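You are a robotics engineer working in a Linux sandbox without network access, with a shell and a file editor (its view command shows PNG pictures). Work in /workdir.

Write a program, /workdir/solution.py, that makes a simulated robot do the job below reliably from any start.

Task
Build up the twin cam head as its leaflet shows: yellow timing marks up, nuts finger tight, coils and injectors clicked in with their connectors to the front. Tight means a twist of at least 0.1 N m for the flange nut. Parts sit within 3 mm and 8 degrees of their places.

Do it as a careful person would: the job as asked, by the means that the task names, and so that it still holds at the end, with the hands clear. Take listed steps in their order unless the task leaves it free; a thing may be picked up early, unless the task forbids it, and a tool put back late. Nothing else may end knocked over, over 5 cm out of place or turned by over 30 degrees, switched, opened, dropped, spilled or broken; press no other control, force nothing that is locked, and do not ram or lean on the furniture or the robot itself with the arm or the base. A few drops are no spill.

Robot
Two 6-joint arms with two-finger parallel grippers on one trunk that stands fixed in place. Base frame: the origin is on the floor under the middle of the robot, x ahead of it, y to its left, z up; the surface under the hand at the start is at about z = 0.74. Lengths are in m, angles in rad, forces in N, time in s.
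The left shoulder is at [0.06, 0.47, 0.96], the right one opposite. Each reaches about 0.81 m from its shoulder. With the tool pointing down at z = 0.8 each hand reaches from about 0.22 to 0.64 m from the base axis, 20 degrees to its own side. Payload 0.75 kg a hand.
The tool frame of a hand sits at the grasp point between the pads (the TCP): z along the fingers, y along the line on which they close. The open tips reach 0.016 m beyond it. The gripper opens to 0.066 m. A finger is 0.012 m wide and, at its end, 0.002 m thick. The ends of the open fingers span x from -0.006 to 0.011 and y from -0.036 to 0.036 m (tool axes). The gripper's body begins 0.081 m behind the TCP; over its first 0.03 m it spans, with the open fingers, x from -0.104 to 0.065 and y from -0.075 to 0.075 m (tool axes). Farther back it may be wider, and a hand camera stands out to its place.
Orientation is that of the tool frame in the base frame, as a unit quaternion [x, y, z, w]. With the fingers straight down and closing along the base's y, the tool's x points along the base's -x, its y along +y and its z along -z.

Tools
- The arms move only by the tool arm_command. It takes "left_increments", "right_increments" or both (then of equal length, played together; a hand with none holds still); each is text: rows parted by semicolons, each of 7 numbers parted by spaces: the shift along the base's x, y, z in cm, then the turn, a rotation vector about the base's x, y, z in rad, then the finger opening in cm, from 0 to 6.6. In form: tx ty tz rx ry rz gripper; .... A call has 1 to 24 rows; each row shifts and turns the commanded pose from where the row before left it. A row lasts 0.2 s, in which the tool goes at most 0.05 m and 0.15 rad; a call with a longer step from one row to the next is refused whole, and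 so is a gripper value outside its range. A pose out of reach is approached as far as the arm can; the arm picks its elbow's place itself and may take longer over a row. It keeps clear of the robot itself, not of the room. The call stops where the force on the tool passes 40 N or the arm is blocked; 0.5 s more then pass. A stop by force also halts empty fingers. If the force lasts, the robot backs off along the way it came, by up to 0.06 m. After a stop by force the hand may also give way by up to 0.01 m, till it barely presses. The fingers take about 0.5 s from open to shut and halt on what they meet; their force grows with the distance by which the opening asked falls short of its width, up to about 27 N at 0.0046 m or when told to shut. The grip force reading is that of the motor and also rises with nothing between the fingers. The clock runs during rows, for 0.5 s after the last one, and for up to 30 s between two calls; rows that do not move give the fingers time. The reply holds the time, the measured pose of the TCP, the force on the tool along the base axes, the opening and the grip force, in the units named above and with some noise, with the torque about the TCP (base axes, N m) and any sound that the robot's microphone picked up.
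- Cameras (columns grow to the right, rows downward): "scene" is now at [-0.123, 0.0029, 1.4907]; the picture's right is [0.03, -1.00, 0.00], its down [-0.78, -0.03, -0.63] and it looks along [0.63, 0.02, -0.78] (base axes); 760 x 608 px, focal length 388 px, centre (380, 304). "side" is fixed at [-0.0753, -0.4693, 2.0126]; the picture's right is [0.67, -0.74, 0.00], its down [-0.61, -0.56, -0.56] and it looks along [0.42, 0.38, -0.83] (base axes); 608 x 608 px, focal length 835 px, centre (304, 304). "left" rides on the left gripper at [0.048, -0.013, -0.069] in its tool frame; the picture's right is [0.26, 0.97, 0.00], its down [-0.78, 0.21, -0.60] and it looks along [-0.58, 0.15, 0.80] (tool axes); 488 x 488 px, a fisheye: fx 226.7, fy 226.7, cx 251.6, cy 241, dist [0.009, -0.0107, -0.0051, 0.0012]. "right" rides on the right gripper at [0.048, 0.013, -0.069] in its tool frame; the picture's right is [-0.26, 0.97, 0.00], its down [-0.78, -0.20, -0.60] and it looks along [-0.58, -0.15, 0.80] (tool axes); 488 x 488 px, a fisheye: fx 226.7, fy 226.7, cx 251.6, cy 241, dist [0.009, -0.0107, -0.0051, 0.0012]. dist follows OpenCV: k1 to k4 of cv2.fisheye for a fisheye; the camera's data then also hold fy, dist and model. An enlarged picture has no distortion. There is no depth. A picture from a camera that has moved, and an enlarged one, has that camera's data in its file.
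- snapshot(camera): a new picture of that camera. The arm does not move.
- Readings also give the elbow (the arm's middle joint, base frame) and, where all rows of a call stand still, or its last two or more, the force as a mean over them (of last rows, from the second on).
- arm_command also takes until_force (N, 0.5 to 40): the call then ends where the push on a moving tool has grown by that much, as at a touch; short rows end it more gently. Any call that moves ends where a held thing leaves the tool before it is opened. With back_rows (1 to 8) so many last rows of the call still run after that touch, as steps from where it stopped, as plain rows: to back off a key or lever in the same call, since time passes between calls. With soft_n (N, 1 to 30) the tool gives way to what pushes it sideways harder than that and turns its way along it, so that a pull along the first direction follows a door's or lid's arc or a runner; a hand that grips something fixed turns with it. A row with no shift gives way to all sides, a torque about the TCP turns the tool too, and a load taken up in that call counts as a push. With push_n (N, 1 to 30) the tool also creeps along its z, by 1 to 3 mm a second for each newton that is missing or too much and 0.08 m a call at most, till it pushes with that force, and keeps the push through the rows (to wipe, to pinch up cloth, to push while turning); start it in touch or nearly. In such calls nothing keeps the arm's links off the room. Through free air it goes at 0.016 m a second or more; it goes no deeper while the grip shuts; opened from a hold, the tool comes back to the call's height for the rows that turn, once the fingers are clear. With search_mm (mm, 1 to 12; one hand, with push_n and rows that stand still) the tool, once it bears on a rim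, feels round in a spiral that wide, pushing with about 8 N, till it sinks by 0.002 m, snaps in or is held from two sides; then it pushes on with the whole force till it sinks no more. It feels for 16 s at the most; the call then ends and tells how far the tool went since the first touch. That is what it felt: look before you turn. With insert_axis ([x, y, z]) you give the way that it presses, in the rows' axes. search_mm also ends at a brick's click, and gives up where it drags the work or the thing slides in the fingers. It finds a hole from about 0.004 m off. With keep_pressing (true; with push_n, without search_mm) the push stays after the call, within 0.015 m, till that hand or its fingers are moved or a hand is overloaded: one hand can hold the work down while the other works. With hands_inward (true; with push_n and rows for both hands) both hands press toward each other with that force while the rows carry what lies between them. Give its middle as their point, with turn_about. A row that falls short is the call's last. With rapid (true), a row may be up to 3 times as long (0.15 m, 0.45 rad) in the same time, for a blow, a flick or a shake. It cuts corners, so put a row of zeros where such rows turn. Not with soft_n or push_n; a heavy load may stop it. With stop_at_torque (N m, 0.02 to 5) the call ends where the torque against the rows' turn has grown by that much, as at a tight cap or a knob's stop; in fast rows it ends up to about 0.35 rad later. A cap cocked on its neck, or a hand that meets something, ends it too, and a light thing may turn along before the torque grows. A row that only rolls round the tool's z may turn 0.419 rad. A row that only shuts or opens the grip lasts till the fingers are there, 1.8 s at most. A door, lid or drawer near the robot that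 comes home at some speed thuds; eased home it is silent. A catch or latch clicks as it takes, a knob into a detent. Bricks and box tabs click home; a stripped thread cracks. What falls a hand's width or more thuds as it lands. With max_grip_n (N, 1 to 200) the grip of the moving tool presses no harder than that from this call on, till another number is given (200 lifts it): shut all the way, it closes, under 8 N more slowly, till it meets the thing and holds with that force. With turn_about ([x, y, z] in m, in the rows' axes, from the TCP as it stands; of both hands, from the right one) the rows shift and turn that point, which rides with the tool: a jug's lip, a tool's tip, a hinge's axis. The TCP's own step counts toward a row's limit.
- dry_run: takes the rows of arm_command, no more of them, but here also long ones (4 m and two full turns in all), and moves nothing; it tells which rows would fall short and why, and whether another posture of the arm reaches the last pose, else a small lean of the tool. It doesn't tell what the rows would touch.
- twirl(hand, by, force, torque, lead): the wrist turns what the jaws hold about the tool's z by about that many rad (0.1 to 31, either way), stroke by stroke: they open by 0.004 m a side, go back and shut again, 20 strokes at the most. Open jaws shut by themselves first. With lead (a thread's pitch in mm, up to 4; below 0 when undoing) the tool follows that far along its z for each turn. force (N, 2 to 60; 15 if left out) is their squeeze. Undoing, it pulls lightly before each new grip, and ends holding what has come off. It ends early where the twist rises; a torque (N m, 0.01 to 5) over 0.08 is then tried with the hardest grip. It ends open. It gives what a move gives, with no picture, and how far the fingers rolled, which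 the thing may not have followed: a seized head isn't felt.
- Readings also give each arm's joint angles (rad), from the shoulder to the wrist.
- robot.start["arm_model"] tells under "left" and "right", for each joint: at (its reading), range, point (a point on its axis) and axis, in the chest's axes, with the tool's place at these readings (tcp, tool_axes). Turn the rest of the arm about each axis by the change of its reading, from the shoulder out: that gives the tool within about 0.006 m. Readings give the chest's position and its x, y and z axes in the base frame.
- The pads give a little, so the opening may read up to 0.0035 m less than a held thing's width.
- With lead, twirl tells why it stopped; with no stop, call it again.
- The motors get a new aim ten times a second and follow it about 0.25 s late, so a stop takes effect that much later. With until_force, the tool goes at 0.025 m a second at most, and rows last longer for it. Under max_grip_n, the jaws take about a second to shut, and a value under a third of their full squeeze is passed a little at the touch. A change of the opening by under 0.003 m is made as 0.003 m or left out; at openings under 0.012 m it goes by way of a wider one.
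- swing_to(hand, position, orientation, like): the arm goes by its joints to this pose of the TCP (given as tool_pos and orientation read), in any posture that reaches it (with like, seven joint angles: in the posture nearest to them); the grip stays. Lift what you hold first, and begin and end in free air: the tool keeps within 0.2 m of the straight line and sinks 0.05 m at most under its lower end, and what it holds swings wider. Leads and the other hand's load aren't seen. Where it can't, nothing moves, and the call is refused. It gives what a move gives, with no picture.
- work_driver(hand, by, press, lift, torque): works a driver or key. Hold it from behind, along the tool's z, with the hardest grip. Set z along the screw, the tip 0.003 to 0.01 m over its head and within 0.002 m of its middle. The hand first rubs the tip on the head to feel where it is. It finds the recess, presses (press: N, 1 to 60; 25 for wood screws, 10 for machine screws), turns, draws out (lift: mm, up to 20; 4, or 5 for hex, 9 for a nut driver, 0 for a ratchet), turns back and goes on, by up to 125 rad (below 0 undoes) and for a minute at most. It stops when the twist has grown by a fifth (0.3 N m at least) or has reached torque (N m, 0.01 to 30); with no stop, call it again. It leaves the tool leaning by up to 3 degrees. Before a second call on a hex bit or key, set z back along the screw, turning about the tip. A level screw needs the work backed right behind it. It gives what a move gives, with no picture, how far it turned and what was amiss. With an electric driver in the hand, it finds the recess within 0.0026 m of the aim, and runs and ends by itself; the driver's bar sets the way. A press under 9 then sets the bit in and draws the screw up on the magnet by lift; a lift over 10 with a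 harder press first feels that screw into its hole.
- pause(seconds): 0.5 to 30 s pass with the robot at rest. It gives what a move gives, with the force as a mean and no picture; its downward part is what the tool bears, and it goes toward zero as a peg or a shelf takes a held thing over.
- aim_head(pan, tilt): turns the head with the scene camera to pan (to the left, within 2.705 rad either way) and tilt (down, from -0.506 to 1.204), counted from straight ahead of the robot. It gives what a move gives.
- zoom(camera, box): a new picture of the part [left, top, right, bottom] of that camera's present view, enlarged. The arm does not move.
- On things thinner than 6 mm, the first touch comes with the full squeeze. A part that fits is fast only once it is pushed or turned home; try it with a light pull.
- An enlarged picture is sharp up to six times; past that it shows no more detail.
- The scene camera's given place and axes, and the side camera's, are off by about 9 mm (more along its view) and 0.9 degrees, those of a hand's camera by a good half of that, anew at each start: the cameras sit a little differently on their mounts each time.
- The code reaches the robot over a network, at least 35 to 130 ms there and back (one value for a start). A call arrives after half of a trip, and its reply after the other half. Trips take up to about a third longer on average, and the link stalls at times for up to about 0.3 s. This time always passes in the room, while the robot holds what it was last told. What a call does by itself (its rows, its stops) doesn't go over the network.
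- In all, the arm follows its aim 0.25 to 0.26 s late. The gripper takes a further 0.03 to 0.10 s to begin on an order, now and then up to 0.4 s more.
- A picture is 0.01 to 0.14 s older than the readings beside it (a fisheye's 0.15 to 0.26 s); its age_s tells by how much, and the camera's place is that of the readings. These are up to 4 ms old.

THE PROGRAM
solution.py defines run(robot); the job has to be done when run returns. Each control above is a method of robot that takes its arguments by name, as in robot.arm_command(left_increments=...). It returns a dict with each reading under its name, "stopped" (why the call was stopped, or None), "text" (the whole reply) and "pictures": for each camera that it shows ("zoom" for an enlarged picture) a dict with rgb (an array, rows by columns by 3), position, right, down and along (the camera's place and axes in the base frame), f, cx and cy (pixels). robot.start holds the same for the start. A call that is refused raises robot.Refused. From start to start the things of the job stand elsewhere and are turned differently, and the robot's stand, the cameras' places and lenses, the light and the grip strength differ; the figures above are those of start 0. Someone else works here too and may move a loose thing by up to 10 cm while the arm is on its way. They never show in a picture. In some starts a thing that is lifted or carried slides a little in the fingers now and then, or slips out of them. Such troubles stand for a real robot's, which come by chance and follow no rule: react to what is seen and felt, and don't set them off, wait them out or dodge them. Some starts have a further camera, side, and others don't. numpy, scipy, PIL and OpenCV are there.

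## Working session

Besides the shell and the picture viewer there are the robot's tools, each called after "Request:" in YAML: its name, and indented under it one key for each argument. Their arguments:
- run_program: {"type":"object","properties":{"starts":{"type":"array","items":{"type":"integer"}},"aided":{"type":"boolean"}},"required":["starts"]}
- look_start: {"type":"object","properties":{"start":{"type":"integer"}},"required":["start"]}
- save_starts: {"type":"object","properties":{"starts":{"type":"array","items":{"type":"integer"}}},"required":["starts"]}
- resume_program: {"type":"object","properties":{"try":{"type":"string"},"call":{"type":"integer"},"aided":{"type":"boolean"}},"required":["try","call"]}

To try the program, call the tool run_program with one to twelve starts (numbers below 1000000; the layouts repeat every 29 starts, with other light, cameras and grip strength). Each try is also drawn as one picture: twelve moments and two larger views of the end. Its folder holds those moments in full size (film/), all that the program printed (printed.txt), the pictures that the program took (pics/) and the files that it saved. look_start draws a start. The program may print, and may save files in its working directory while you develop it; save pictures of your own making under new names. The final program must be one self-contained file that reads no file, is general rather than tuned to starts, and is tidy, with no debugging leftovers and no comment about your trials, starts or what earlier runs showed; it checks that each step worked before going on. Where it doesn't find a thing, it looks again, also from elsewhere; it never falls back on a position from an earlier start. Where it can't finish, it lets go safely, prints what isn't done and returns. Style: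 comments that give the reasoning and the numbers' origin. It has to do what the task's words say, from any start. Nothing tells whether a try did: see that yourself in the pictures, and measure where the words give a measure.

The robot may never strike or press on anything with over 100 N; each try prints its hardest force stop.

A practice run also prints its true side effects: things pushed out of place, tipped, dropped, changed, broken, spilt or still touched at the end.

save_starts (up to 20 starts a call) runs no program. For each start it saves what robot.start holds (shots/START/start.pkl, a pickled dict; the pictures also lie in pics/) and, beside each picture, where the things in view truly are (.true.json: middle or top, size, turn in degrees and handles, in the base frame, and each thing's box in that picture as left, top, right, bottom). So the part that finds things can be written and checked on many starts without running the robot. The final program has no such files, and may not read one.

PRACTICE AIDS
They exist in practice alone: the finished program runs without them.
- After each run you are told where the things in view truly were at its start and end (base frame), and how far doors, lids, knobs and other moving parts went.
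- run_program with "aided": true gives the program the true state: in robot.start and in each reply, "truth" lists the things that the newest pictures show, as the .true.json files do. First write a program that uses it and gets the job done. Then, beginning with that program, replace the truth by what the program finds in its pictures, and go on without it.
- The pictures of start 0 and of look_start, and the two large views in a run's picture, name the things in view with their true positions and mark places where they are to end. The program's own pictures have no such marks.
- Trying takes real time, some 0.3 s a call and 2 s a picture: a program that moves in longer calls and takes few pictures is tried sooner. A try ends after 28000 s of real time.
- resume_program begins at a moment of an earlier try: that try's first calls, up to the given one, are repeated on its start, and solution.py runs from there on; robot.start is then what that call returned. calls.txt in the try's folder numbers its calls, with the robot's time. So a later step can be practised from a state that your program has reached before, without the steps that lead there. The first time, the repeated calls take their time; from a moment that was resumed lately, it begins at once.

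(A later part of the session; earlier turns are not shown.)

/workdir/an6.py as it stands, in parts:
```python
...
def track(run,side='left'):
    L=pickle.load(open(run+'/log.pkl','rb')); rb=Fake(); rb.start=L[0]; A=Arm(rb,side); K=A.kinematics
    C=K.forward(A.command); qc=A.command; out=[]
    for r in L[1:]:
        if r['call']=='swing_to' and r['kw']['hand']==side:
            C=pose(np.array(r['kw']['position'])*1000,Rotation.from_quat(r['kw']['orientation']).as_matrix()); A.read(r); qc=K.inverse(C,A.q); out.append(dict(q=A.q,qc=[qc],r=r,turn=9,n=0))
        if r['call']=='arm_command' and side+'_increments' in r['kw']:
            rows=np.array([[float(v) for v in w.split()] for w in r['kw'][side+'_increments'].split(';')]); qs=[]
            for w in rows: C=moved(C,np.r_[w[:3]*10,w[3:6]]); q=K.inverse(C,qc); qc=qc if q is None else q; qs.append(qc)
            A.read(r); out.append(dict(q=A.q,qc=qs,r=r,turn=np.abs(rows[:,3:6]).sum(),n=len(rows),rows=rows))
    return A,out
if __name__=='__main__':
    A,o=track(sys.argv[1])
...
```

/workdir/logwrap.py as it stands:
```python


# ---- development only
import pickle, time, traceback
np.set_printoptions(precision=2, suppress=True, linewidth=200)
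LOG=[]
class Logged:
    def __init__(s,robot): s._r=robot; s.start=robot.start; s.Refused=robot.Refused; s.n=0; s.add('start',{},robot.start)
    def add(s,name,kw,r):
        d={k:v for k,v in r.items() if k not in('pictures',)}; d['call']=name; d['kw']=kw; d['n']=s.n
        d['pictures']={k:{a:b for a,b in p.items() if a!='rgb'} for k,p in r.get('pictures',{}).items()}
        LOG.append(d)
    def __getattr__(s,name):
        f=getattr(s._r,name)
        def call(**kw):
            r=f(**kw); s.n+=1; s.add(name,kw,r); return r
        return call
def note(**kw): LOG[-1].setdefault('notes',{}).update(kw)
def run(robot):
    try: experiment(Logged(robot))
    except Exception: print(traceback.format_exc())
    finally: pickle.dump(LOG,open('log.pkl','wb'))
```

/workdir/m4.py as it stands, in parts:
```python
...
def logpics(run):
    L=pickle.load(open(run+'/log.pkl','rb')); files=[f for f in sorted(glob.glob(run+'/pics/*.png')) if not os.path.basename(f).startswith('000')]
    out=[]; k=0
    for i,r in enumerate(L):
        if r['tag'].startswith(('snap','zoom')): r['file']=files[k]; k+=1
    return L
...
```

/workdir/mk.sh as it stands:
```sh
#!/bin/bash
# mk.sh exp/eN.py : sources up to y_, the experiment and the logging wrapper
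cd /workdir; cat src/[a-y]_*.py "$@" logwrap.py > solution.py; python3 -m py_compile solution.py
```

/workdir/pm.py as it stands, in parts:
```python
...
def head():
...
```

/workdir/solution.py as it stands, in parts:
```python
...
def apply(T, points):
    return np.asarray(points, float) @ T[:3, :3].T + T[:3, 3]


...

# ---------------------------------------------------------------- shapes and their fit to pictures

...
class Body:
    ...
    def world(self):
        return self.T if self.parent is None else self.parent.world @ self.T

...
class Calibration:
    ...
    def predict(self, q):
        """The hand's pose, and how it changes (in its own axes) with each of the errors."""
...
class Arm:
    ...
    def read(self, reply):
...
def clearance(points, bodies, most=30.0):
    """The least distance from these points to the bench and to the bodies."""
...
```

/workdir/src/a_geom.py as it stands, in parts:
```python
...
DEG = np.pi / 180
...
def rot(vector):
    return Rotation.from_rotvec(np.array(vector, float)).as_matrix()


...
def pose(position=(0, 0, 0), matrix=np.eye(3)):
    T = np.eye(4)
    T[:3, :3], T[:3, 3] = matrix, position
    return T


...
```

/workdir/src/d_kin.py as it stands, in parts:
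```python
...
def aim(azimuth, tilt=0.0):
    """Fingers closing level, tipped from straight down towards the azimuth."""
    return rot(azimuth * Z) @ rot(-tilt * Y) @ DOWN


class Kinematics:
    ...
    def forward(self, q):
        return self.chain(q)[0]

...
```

Request:
run_program:
  starts: [0]

```text
start 0: the program ran to its end; ended at 52 s after 37 calls; force stops 0; side effects: twin tappet4 is still touched; picture: runs/011_start0/film.png
truly, at the start (base frame, m): bucket tappet middle [0.525, 0.325, 0.755], turned -90.0 degrees; bucket tappet middle [0.525, 0.377, 0.755], turned -90.0 degrees; bucket tappet middle [0.525, 0.429, 0.755], turned -90.0 degrees; bucket tappet middle [0.525, 0.481, 0.755], turned -90.0 degrees; bucket tappet middle [0.581, 0.325, 0.755], turned -90.0 degrees; bucket tappet middle [0.581, 0.377, 0.755], turned -90.0 degrees; bucket tappet middle [0.581, 0.429, 0.755], turned -90.0 degrees; bucket tappet middle [0.581, 0.481, 0.755], turned -90.0 degrees; blue banded camshaft middle [0.619, -0.18, 0.773], turned -90.0 degrees; red banded camshaft middle [0.683, -0.18, 0.773], turned -90.0 degrees; bearing bridge middle [0.46, -0.064, 0.749], turned -8.0 degrees; bearing bridge middle [0.545, -0.1, 0.749], turned 2.0 degrees; flange nut middle [0.435, -0.249, 0.746], turned -79.0 degrees; flange nut middle [0.452, -0.297, 0.746], turned -50.0 degrees; flange nut middle [0.5, -0.233, 0.746], turned -56.0 degrees; flange nut middle [0.385, -0.308, 0.746], turned -127.0 degrees
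truly, at the end (base frame, m): bucket tappet middle [0.525, 0.325, 0.755], turned -90.0 degrees; bucket tappet middle [0.525, 0.377, 0.755], turned -90.0 degrees; bucket tappet middle [0.525, 0.429, 0.755], turned -90.0 degrees; bucket tappet middle [0.525, 0.481, 0.755], turned -90.0 degrees; bucket tappet middle [0.632, 0.058, 0.837], turned -64.0 degrees; bucket tappet middle [0.581, 0.377, 0.755], turned -90.0 degrees; bucket tappet middle [0.581, 0.429, 0.755], turned -90.0 degrees; bucket tappet middle [0.581, 0.481, 0.755], turned -90.0 degrees; blue banded camshaft middle [0.619, -0.18, 0.773], turned -90.0 degrees; red banded camshaft middle [0.683, -0.18, 0.773], turned -90.0 degrees; bearing bridge middle [0.46, -0.064, 0.749], turned -8.0 degrees; bearing bridge middle [0.545, -0.1, 0.749], turned 2.0 degrees; flange nut middle [0.435, -0.249, 0.746], turned -79.0 degrees; flange nut middle [0.452, -0.297, 0.746], turned -50.0 degrees; flange nut middle [0.5, -0.233, 0.746], turned -56.0 degrees; flange nut middle [0.385, -0.308, 0.746], turned -127.0 degrees
look  0.78 [ 1.25 -0.81  0.27 -1.06  0.06  0.28]
look  0.8 [ 0.02  0.9   1.23  0.17 -0.26  0.03]
look  0.8 [ 0.   -0.2   0.19  0.06 -0.18  0.22]
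t4 plan -0.30 tilt 35 az -61 -35 [ 0.92  1.   -0.24  0.63] cpu 1.2
look pre 0.73 [-0.03 -0.39  0.35  0.15  0.43 -0.02]
 at False [-0.06  0.36  1.6   0.52 -0.91  0.4 ]
 grip 26.4 26.5 [-1.16  0.15  1.79  0.56 -0.68  0.2 ]
 held 0.59 0.73 [ 0.76 -1.56  0.29 -3.59 -2.97 -0.  ] lean 3.7 26.4
Traceback (most recent call last):
  File "solution.py", line 1136, in run
    try: experiment(Logged(robot))
         ~~~~~~~~~~^^^^^^^^^^^^^^^
  File "solution.py", line 1109, in experiment
    L.go(shift(z=14+8)@goal); n=robot.n; ok=L.steer(t.T[:3,3],seat[:3,3]+16.5*Z,0.6,1.5); print(' steer',ok,robot.n-n,t.world[:3,3]-seat[:3,3],'lean %.1f'%(lean_of(t.world)/DEG))
    ~~~~^^^^^^^^^^^^^^^^^^^^
  File "solution.py", line 862, in go
    return self.follow(poses, **options)
           ~~~~~~~~~~~^^^^^^^^^^^^^^^^^^
  File "solution.py", line 842, in follow
    raise Trouble(f"the {self.side} arm does not reach {T[:3, 3].round()}")
<run_path>.Trouble: the left arm does not reach [640.  61. 848.]
```

View /workdir/runs/011_start0/v001_t4.png

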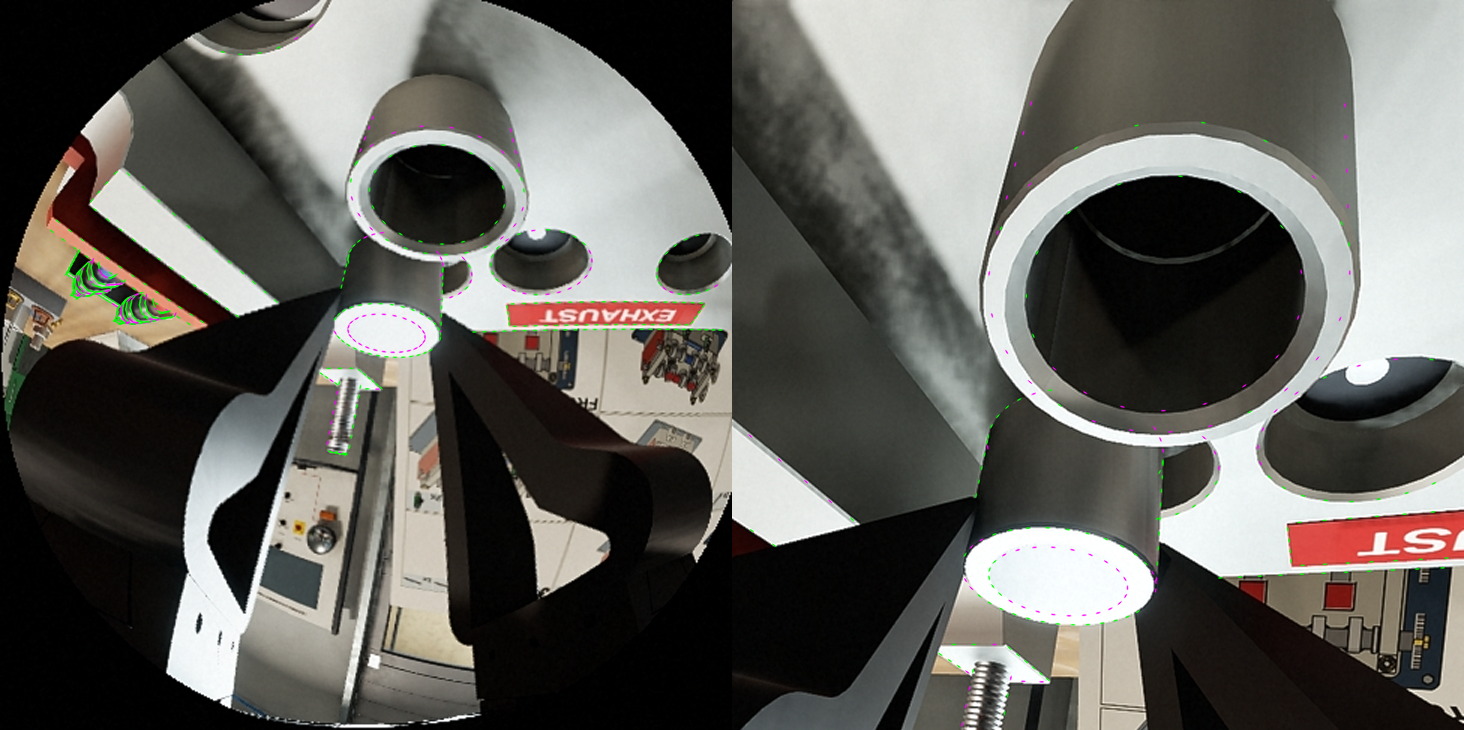

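```bash
cd /workdir && ls runs/011_start0/film; tail -12 runs/011_start0/calls.txt
```

```text
00_0s.png
01_8s.png
02_14s.png
03_14s.png
04_20s.png
05_25s.png
06_32s.png
07_38s.png
08_44s.png
09_44s.png
10_52s.png
11_52s.png
26 37.1 s arm_command
27 38.4 s arm_command
28 39.6 s arm_command
29 40.8 s arm_command
30 42.0 s arm_command
31 43.3 s arm_command
32 44.5 s arm_command
33 45.7 s arm_command
34 47.1 s arm_command
35 51.6 s arm_command
36 51.7 s snapshot
37 51.8 s zoom
```

View /workdir/runs/011_start0/film.png

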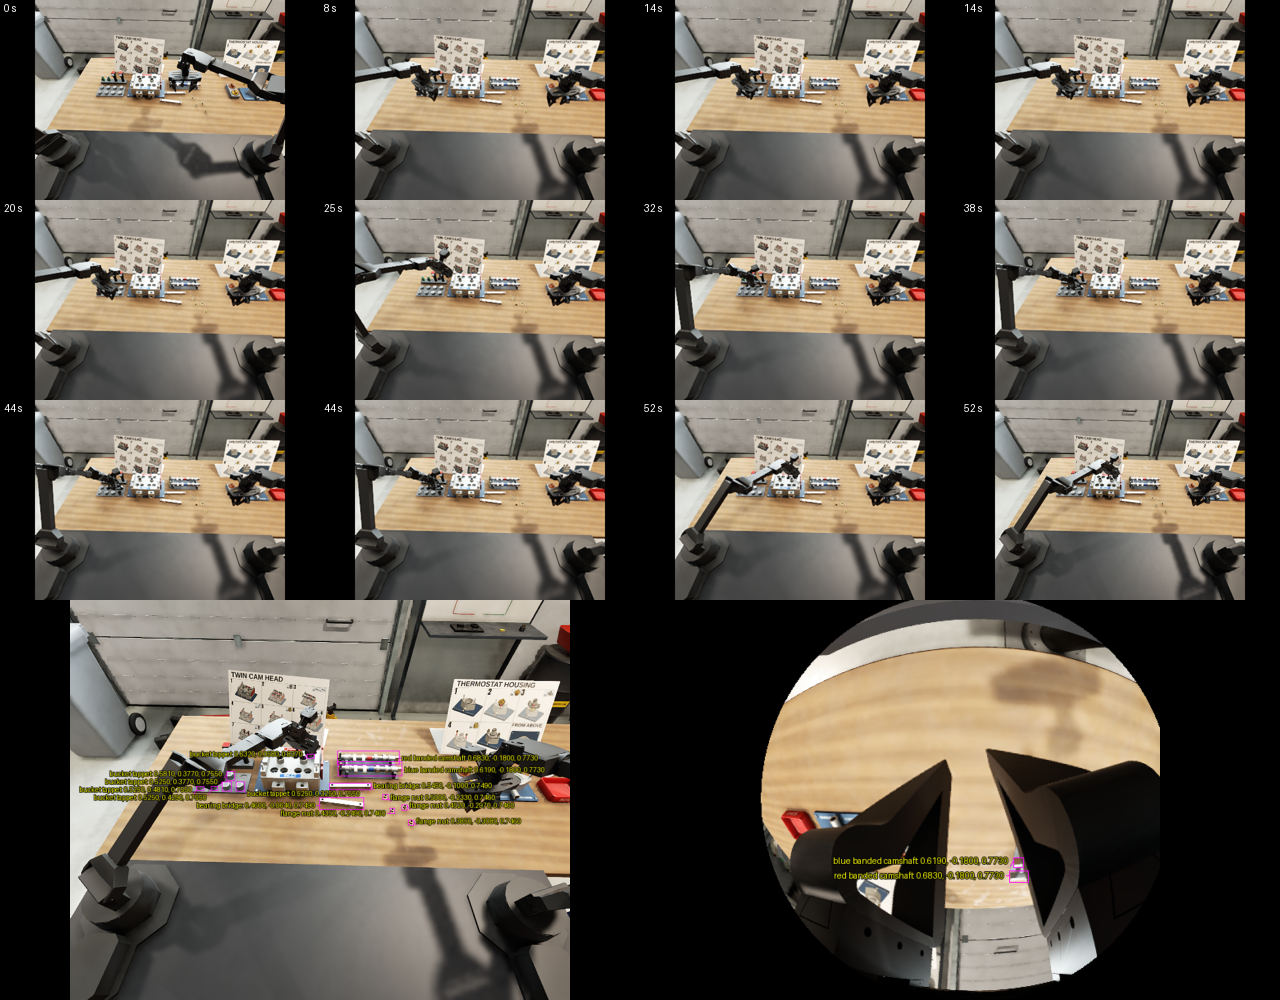

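```bash
cd /workdir && python3 an6.py runs/011_start0 8 40; python3 - <<'EOF'
from an6 import *
A,o=track('runs/011_start0')
r=o[-1]; print(r['r']['text'][:400]); print(r['q']); 
for w,q in zip(r['rows'],r['qc']): print(w,q,A.kinematics.forward(q)[:3,3])
EOF
```

```text
T  5 dc  -1.9  28.9   8.9  35.7 -20.7 -56.5 | dq  -2.1  28.2   9.7  30.6 -23.8 -54.4 | e  -4.3   8.7   7.6   1.1   1.1  -6.7 | b1 12.1
   4 dc  11.5  17.6  -0.4  17.7 -17.6 -12.8 | dq   3.4  17.3  -0.2  16.1 -16.6 -10.0 | e   3.8   9.0   7.3   2.9  -0.0  -9.5 | b1 12.1
   3 dc  -0.7   7.2  -0.5   6.8  -3.8  -9.2 | dq   0.0   1.9  -0.8   8.0  -4.1 -14.4 | e   3.1  14.4   7.6   1.7   0.3  -4.2 | b1 12.1
   3 dc  -2.3   4.0  -8.0  -4.3   3.8   3.4 | dq   0.0   0.2  -0.0   0.0  -0.1  -0.0 | e   0.8  18.2  -0.4  -2.6   4.2  -0.7 | b1 12.1
   3 dc  -5.5   3.8   8.8  12.5  -4.6 -20.5 | dq  -2.2   2.0  -0.2   9.9  -3.8 -19.5 | e  -2.5  20.0   8.6   0.0   3.3  -1.7 | b1 12.1
   3 dc  10.7 -10.8   7.7  -2.2  -4.3  11.9 | dq   0.8   0.0   0.3  -0.1  -2.6   1.8 | e   7.4   9.2  16.0  -2.0   1.6   8.4 | b1 12.1
   3 dc   1.7   3.5   8.4  12.8  -8.3 -14.5 | dq   1.4  -1.6   7.2  10.1  -9.5  -7.9 | e   7.6  14.3  17.3   0.8   2.8   1.8 | b1 12.1
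   3 dc  -6.9 -11.1  -9.7 -22.3  16.8  22.1 | dq  -0.1  -2.1   0.0 -17.0  11.8  13.0 | e   0.8   5.3   7.6  -4.6   7.8  10.9 | b1 12.1
   3 dc   7.9  13.2  17.9  33.6 -23.6 -35.2 | dq   0.4   0.2   8.1  28.5 -18.8 -27.8 | e   8.3  18.3  17.3   0.6   3.0   3.5 | b1 12.0
   3 dc   1.8 -15.4  -2.7 -19.3   9.9  25.5 | dq   0.8  -1.8  -0.2 -14.2   6.7  18.1 | e   9.3   4.7  14.8  -4.4   6.2  10.9 | b1 12.0
   3 dc   0.0   0.0   0.0   0.0   0.0   0.0 | dq   0.3  -1.3   0.3  -6.5   4.6   4.9 | e   9.0   6.0  14.6   2.1   1.5   5.9 | b1 12.0
T 18 dc  99.0  99.0 -99.0 -99.0  99.0  99.0 | dq  99.0  99.0 -99.0 -99.0  99.0  99.0 | e  -0.9   5.6  17.0  -3.4 -14.9   7.0 | b1 15.3
t: 51.6
left_tool_pos: [0.6265, 0.0598, 0.8561]
left_orientation: [0.292, 0.912, -0.09, 0.274]
left_force: [-8.9, 6.2, 3.0]
left_mean force: [-7.94, 6.33, 3.11]
left_ft_torque: [0.1, 0.17, -0.07]
left_gripper_width: 0.0264
left_grip_force: 27.2
left_joint angles: [0.627, 1.063, 0.0, 0.611, -0.002, 0.885, 0.007]
left_elbow: [0.2961, 0.2988, 1.054]
right_tool_pos: [0.305, -0.3973, 0.9448]
right_orie
[ 0.63  1.06  0.61 -0.    0.88  0.01]
[-0.08  0.03  3.47  0.   -0.   -0.    0.  ] [ 0.11  0.64  1.61  0.84  0.69 -1.58] [573.33 318.5  814.13]
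[ 0.42 -0.01  3.48  0.   -0.01  0.    0.  ] [ 0.11  0.58  1.59  0.78  0.73 -1.5 ] [577.5  318.43 848.98]
[-0.1   0.05  3.02  0.    0.    0.    0.  ] [ 0.11  0.52  1.57  0.72  0.79 -1.43] [576.51 318.91 879.2 ]
[-0.1   0.05  3.02  0.    0.    0.    0.  ] [ 0.11  0.47  1.55  0.67  0.85 -1.36] [575.47 319.37 909.42]
[ 0.64 -2.9  -1.24  0.    0.02  0.05  0.  ] [ 0.18  0.51  1.51  0.64  0.79 -1.23] [581.9  290.38 897.05]
[ 0.63 -2.95  0.03 -0.    0.    0.05  0.  ] [ 0.24  0.54  1.47  0.59  0.74 -1.09] [588.21 260.89 897.35]
[ 0.63 -2.94  0.03 -0.    0.    0.05  0.  ] [ 0.31  0.57  1.41  0.53  0.71 -0.94] [594.52 231.49 897.69]
[ 0.63 -2.93  0.04 -0.   -0.    0.05  0.  ] [ 0.37  0.61  1.34  0.45  0.69 -0.78] [600.83 202.19 898.09]
[ 0.63 -2.92  0.05 -0.   -0.    0.05  0.  ] [ 0.43  0.66  1.25  0.35  0.68 -0.61] [607.13 172.99 898.56]
[ 0.51 -2.88 -0.02  0.    0.01  0.05  0.  ] [ 0.48  0.72  1.14  0.26  0.71 -0.43] [612.27 144.2  898.34]
[ 0.63 -2.88  0.06 -0.   -0.    0.05  0.  ] [ 0.53  0.79  1.    0.16  0.75 -0.27] [618.58 115.39 898.9 ]
[ 0.62 -2.86  0.06 -0.   -0.    0.05  0.  ] [ 0.58  0.89  0.82  0.07  0.82 -0.12] [624.78  86.75 899.52]
[ 0.59 -2.82  0.06 -0.   -0.    0.05  0.  ] [ 0.63  1.03  0.55 -0.01  0.95  0.02] [630.64  58.54 900.13]
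[-0.09  0.05 -1.87  0.    0.01 -0.    0.  ] [ 0.63  1.03  0.59 -0.01  0.9   0.02] [629.75  59.01 881.4 ]
[ 0.   -0.01 -0.89 -0.    0.   -0.    0.  ] [ 0.63  1.04  0.61 -0.    0.88  0.01] [629.8   58.88 872.53]
[ 0.   -0.01 -0.44 -0.    0.   -0.    0.  ] [ 0.63  1.04  0.62 -0.    0.87  0.01] [629.82  58.82 868.09]
[0. 0. 0. 0. 0. 0. 0.] [ 0.63  1.04  0.62 -0.    0.87  0.01] [629.82  58.82 868.09]
[0. 0. 0. 0. 0. 0. 0.] [ 0.63  1.04  0.62 -0.    0.87  0.01] [629.82  58.82 868.09]
```

```bash
cd /workdir && cat > replay.py <<'EOF'
"""Runs a try's own solution.py against its log; afterwards FR holds the locals of each frame at the stop."""
import pickle, glob, os, sys, numpy as np, traceback
from PIL import Image
np.set_printoptions(precision=2, suppress=True, linewidth=200)
class Stop(BaseException): pass
class Replay:
    class Refused(Exception): pass
    def __init__(s,run,upto=None):
        s.L=pickle.load(open(run+'/log.pkl','rb')); s.n=0; s.run=run; s.upto=upto
        s.files=[f for f in sorted(glob.glob(run+'/pics/*.png'),key=lambda f:int(os.path.basename(f).split('_')[0])) if not os.path.basename(f).startswith('000_')]
        k=0
        for r in s.L[1:]:
            for name,p in r['pictures'].items(): p['file']=s.files[k] if k<len(s.files) else None; k+=1
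        for name,p in s.L[0]['pictures'].items(): p['file']=run+'/pics/000_%s.png'%name
        s.start=s.load(0)
    def load(s,n):
        r=dict(s.L[n]); r['pictures']={k:dict(p,rgb=np.array(Image.open(p['file']).convert('RGB'))) for k,p in r['pictures'].items()}; return r
    def __getattr__(s,name):
        def call(**kw):
            if s.n+1>=len(s.L) or s.n==s.upto or s.L[s.n+1]['call']!=name: raise Stop(f'{s.n} {name}')
            s.n+=1; return s.load(s.n)
        return call
def replay(run,upto=None,src=None,quiet=True):
    import io,contextlib
    G={'__name__':'sol'}; exec(compile(open(src or run+'/solution.py').read(),src or run+'/solution.py','exec'),G)
    rb=Replay(run,upto); G['note']=lambda **k:None; FR={}; cwd=os.getcwd(); os.makedirs('/workdir/tmp/rp',exist_ok=True)
    rb.files=None
    for r in rb.L:
        for p in r['pictures'].values(): p['file']=p['file'] and os.path.abspath(p['file'])
    os.chdir('/workdir/tmp/rp')
    try:
        with contextlib.redirect_stdout(io.StringIO() if quiet else sys.stdout): G['experiment'](rb)
    except BaseException as e:
        print('stopped:',repr(e)); tb=e.__traceback__
        while tb: FR[tb.tb_frame.f_code.co_name]=tb.tb_frame.f_locals; tb=tb.tb_next
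    os.chdir(cwd)
    return G,FR
EOF
python3 - <<'EOF'
from replay import *
G,FR=replay('runs/011_start0'); globals().update(G); globals().update(FR['experiment'])
print(L.hand.T[:3,3],t.world[:3,3],want[:3,3],L.calibration.errors*np.r_[[57.3]*6,1,1,1,[57.3]*3,1,1,1,[57.3]*3],L.rest)
print(L.calibration.predict(L.q)[0][:3,3],L.kinematics.forward(L.q)[:3,3])
P=apply(want,pts)
for b in others:
    for p,pl in zip(P,pts):
        c=clearance(p[None],[b])
        if c<2: print(b.name,pl,p-head.T[:3,3],c)
EOF
```

```text
stopped: Trouble('the left arm does not reach [640.  61. 848.]')
[632.71  57.16 842.35] [632.36  56.94 825.13] [641.88  61.68 825.72] [-0.29 -0.22  0.71  1.12 -1.14 -0.49 -0.44  0.46  0.66  0.06 -0.16  0.04 -2.18  0.98 -0.25  0.15  0.33  0.07] [-0.03  0.    0.13 -0.    0.    0.  ]
[632.63  57.21 842.44] [626.59  59.73 856.13]
head [  5.2 -17.    0. ] [ 33.63 -74.79  82.74] -0.9592056461813883
head [  5.2 -17.8   0. ] [ 33.17 -75.44  82.74] -0.9592056461813883
head [  1.73 -17.     0.  ] [ 35.95 -76.42  84.73] 1.0291926665022828
head [  1.73 -17.8    0.  ] [ 35.49 -77.07  84.73] 1.0291926665022828
head [  5.97 -17.38  -4.  ] [ 31.01 -73.41  85.57] 1.874601522111604
head [  5.97 -19.75  -4.  ] [ 29.65 -75.36  85.57] 1.874601522111604
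head [-11.64 -27.07 -19.  ] [ 30.21 -84.69 107.96] 1.6055088880022907
head [ 5.2 17.   0. ] [ 53.16 -46.96  82.74] -0.9592056461813883
head [ 5.2 17.8  0. ] [ 53.62 -46.3   82.74] -0.9592056461813883
head [ 1.73 17.    0.  ] [ 55.48 -48.59  84.73] 1.0291926665022828
head [ 1.73 17.8   0.  ] [ 55.94 -47.93  84.73] 1.0291926665022828
head [ 5.97 17.38 -4.  ] [ 50.98 -44.97  85.57] 1.874601522111604
head [ 5.97 19.75 -4.  ] [ 52.34 -43.02  85.57] 1.874601522111604
```

```bash
cd /workdir && cat > exp/e7.py <<'EOF'
def experiment(robot):
    rng=np.random.default_rng(1); M=np.diag([1,-1,1.])
    for p,az,tilt in (((640,150,960),-30,40),((660,250,950),-20,25),((560,330,900),-40,30),((400,330,830),-20,0),((520,220,930),-10,10),((680,120,960),-30,50)):
        T=pose(p,aim(az*DEG,tilt*DEG)); U=pose(M@T[:3,3]+(0,-100,0),aim(-az*DEG+10*DEG,tilt*DEG))
        U[:3,3]=np.array([60,-470,0])+rot(-10*DEG*Z)@(M@T[:3,3]-(60,-470,0)); U[:3,:3]=aim(-az*DEG-10*DEG,tilt*DEG); U[2,3]=max(U[2,3],900)
        for side,G in (('left',T),('right',U)):
            robot.swing_to(hand=side,position=list(G[:3,3]/1000),orientation=list(Rotation.from_matrix(G[:3,:3]).as_quat()))
        at=np.zeros((2,3))
        for k in range(40):
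            kw={}
            for i,side in enumerate(('left','right')):
                d=rng.normal(0,[3,3,5])*(1 if k%2 else 1.6)-0.25*at[i]; at[i]+=d
                kw[side+'_increments']='%.5f %.5f %.5f 0 0 0 6.6;0 0 0 0 0 0 6.6;0 0 0 0 0 0 6.6'%tuple(d/10)
            robot.arm_command(**kw)
            if k%10==9: robot.pause(seconds=1.5)
EOF
./mk.sh exp/common.py exp/e7.py
```

```text
(no output)
```

Request:
run_program:
  starts: [0,2]

```text
start 0: the program ran to its end; ended at 366 s after 276 calls; force stops 0; side effects: none; picture: runs/012_start0/film.png
truly, at the start (base frame, m): bucket tappet middle [0.525, 0.325, 0.755], turned -90.0 degrees; bucket tappet middle [0.525, 0.377, 0.755], turned -90.0 degrees; bucket tappet middle [0.525, 0.429, 0.755], turned -90.0 degrees; bucket tappet middle [0.525, 0.481, 0.755], turned -90.0 degrees; bucket tappet middle [0.581, 0.325, 0.755], turned -90.0 degrees; bucket tappet middle [0.581, 0.377, 0.755], turned -90.0 degrees; bucket tappet middle [0.581, 0.429, 0.755], turned -90.0 degrees; bucket tappet middle [0.581, 0.481, 0.755], turned -90.0 degrees; blue banded camshaft middle [0.619, -0.18, 0.773], turned -90.0 degrees; red banded camshaft middle [0.683, -0.18, 0.773], turned -90.0 degrees; bearing bridge middle [0.46, -0.064, 0.749], turned -8.0 degrees; bearing bridge middle [0.545, -0.1, 0.749], turned 2.0 degrees; flange nut middle [0.435, -0.249, 0.746], turned -79.0 degrees; flange nut middle [0.452, -0.297, 0.746], turned -50.0 degrees; flange nut middle [0.5, -0.233, 0.746], turned -56.0 degrees; flange nut middle [0.385, -0.308, 0.746], turned -127.0 degrees
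truly, at the end (base frame, m): bucket tappet middle [0.525, 0.325, 0.755], turned -90.0 degrees; bucket tappet middle [0.525, 0.377, 0.755], turned -90.0 degrees; bucket tappet middle [0.525, 0.429, 0.755], turned -90.0 degrees; bucket tappet middle [0.525, 0.481, 0.755], turned -90.0 degrees; bucket tappet middle [0.581, 0.325, 0.755], turned -90.0 degrees; bucket tappet middle [0.581, 0.377, 0.755], turned -90.0 degrees; bucket tappet middle [0.581, 0.429, 0.755], turned -90.0 degrees; bucket tappet middle [0.581, 0.481, 0.755], turned -90.0 degrees; blue banded camshaft middle [0.619, -0.18, 0.773], turned -90.0 degrees; red banded camshaft middle [0.683, -0.18, 0.773], turned -90.0 degrees; bearing bridge middle [0.46, -0.064, 0.749], turned -8.0 degrees; bearing bridge middle [0.545, -0.1, 0.749], turned 2.0 degrees; flange nut middle [0.435, -0.249, 0.746], turned -79.0 degrees; flange nut middle [0.452, -0.297, 0.746], turned -50.0 degrees; flange nut middle [0.5, -0.233, 0.746], turned -56.0 degrees; flange nut middle [0.385, -0.308, 0.746], turned -127.0 degrees

start 2: the program ran to its end; ended at 361 s after 276 calls; force stops 0; side effects: none; picture: runs/012_start2/film.png
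truly, at the start (base frame, m): bucket tappet middle [0.525, 0.325, 0.755], turned -90.0 degrees; bucket tappet middle [0.525, 0.377, 0.755], turned -90.0 degrees; bucket tappet middle [0.525, 0.429, 0.755], turned -90.0 degrees; bucket tappet middle [0.525, 0.481, 0.755], turned -90.0 degrees; bucket tappet middle [0.581, 0.325, 0.755], turned -90.0 degrees; bucket tappet middle [0.581, 0.377, 0.755], turned -90.0 degrees; bucket tappet middle [0.581, 0.429, 0.755], turned -90.0 degrees; bucket tappet middle [0.581, 0.481, 0.755], turned -90.0 degrees; blue banded camshaft middle [0.619, -0.18, 0.773], turned -90.0 degrees; red banded camshaft middle [0.683, -0.18, 0.773], turned -90.0 degrees; bearing bridge middle [0.434, -0.126, 0.749], turned 26.0 degrees; bearing bridge middle [0.553, -0.13, 0.749], turned 7.0 degrees; flange nut middle [0.509, -0.202, 0.746], turned -104.0 degrees; flange nut middle [0.456, -0.238, 0.746], turned -116.0 degrees; flange nut middle [0.411, -0.247, 0.746], turned -116.0 degrees; flange nut middle [0.391, -0.3, 0.746], turned -60.0 degrees
truly, at the end (base frame, m): bucket tappet middle [0.525, 0.325, 0.755], turned -90.0 degrees; bucket tappet middle [0.525, 0.377, 0.755], turned -90.0 degrees; bucket tappet middle [0.525, 0.429, 0.755], turned -90.0 degrees; bucket tappet middle [0.525, 0.481, 0.755], turned -90.0 degrees; bucket tappet middle [0.581, 0.325, 0.755], turned -90.0 degrees; bucket tappet middle [0.581, 0.377, 0.755], turned -90.0 degrees; bucket tappet middle [0.581, 0.429, 0.755], turned -90.0 degrees; bucket tappet middle [0.581, 0.481, 0.755], turned -90.0 degrees; blue banded camshaft middle [0.619, -0.18, 0.773], turned -90.0 degrees; red banded camshaft middle [0.683, -0.18, 0.773], turned -90.0 degrees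; bearing bridge middle [0.434, -0.126, 0.749], turned 26.0 degrees; bearing bridge middle [0.553, -0.13, 0.749], turned 7.0 degrees; flange nut middle [0.509, -0.202, 0.746], turned -104.0 degrees; flange nut middle [0.456, -0.238, 0.746], turned -116.0 degrees; flange nut middle [0.411, -0.247, 0.746], turned -116.0 degrees; flange nut middle [0.391, -0.3, 0.746], turned -60.0 degrees
```

```bash
cd /workdir && ls && wc -l src/*.py exp/*.py
```

```text
__pycache__
an1.py
an2.py
an3.py
an4.py
an5.py
an6.py
dev.py
exp
lib0.py
logwrap.py
m0.py
m1.py
m2.py
m3.py
m4.py
m5.py
m6.py
m7.py
m8.py
m9.py
mk.sh
montage.py
pics
pm.py
replay.py
runs
shots
solution.py
src
start0
t1.py
t2.py
tmp
   82 src/a_geom.py
  365 src/b_vision.py
  180 src/c_shapes.py
   51 src/d_kin.py
  251 src/e_arm.py
   34 src/f_look.py
   86 src/g_plan.py
   24 exp/common.py
   26 exp/e1.py
   18 exp/e2.py
   17 exp/e3.py
   15 exp/e4.py
   26 exp/e5.py
   43 exp/e6.py
   15 exp/e7.py
 1233 total
```

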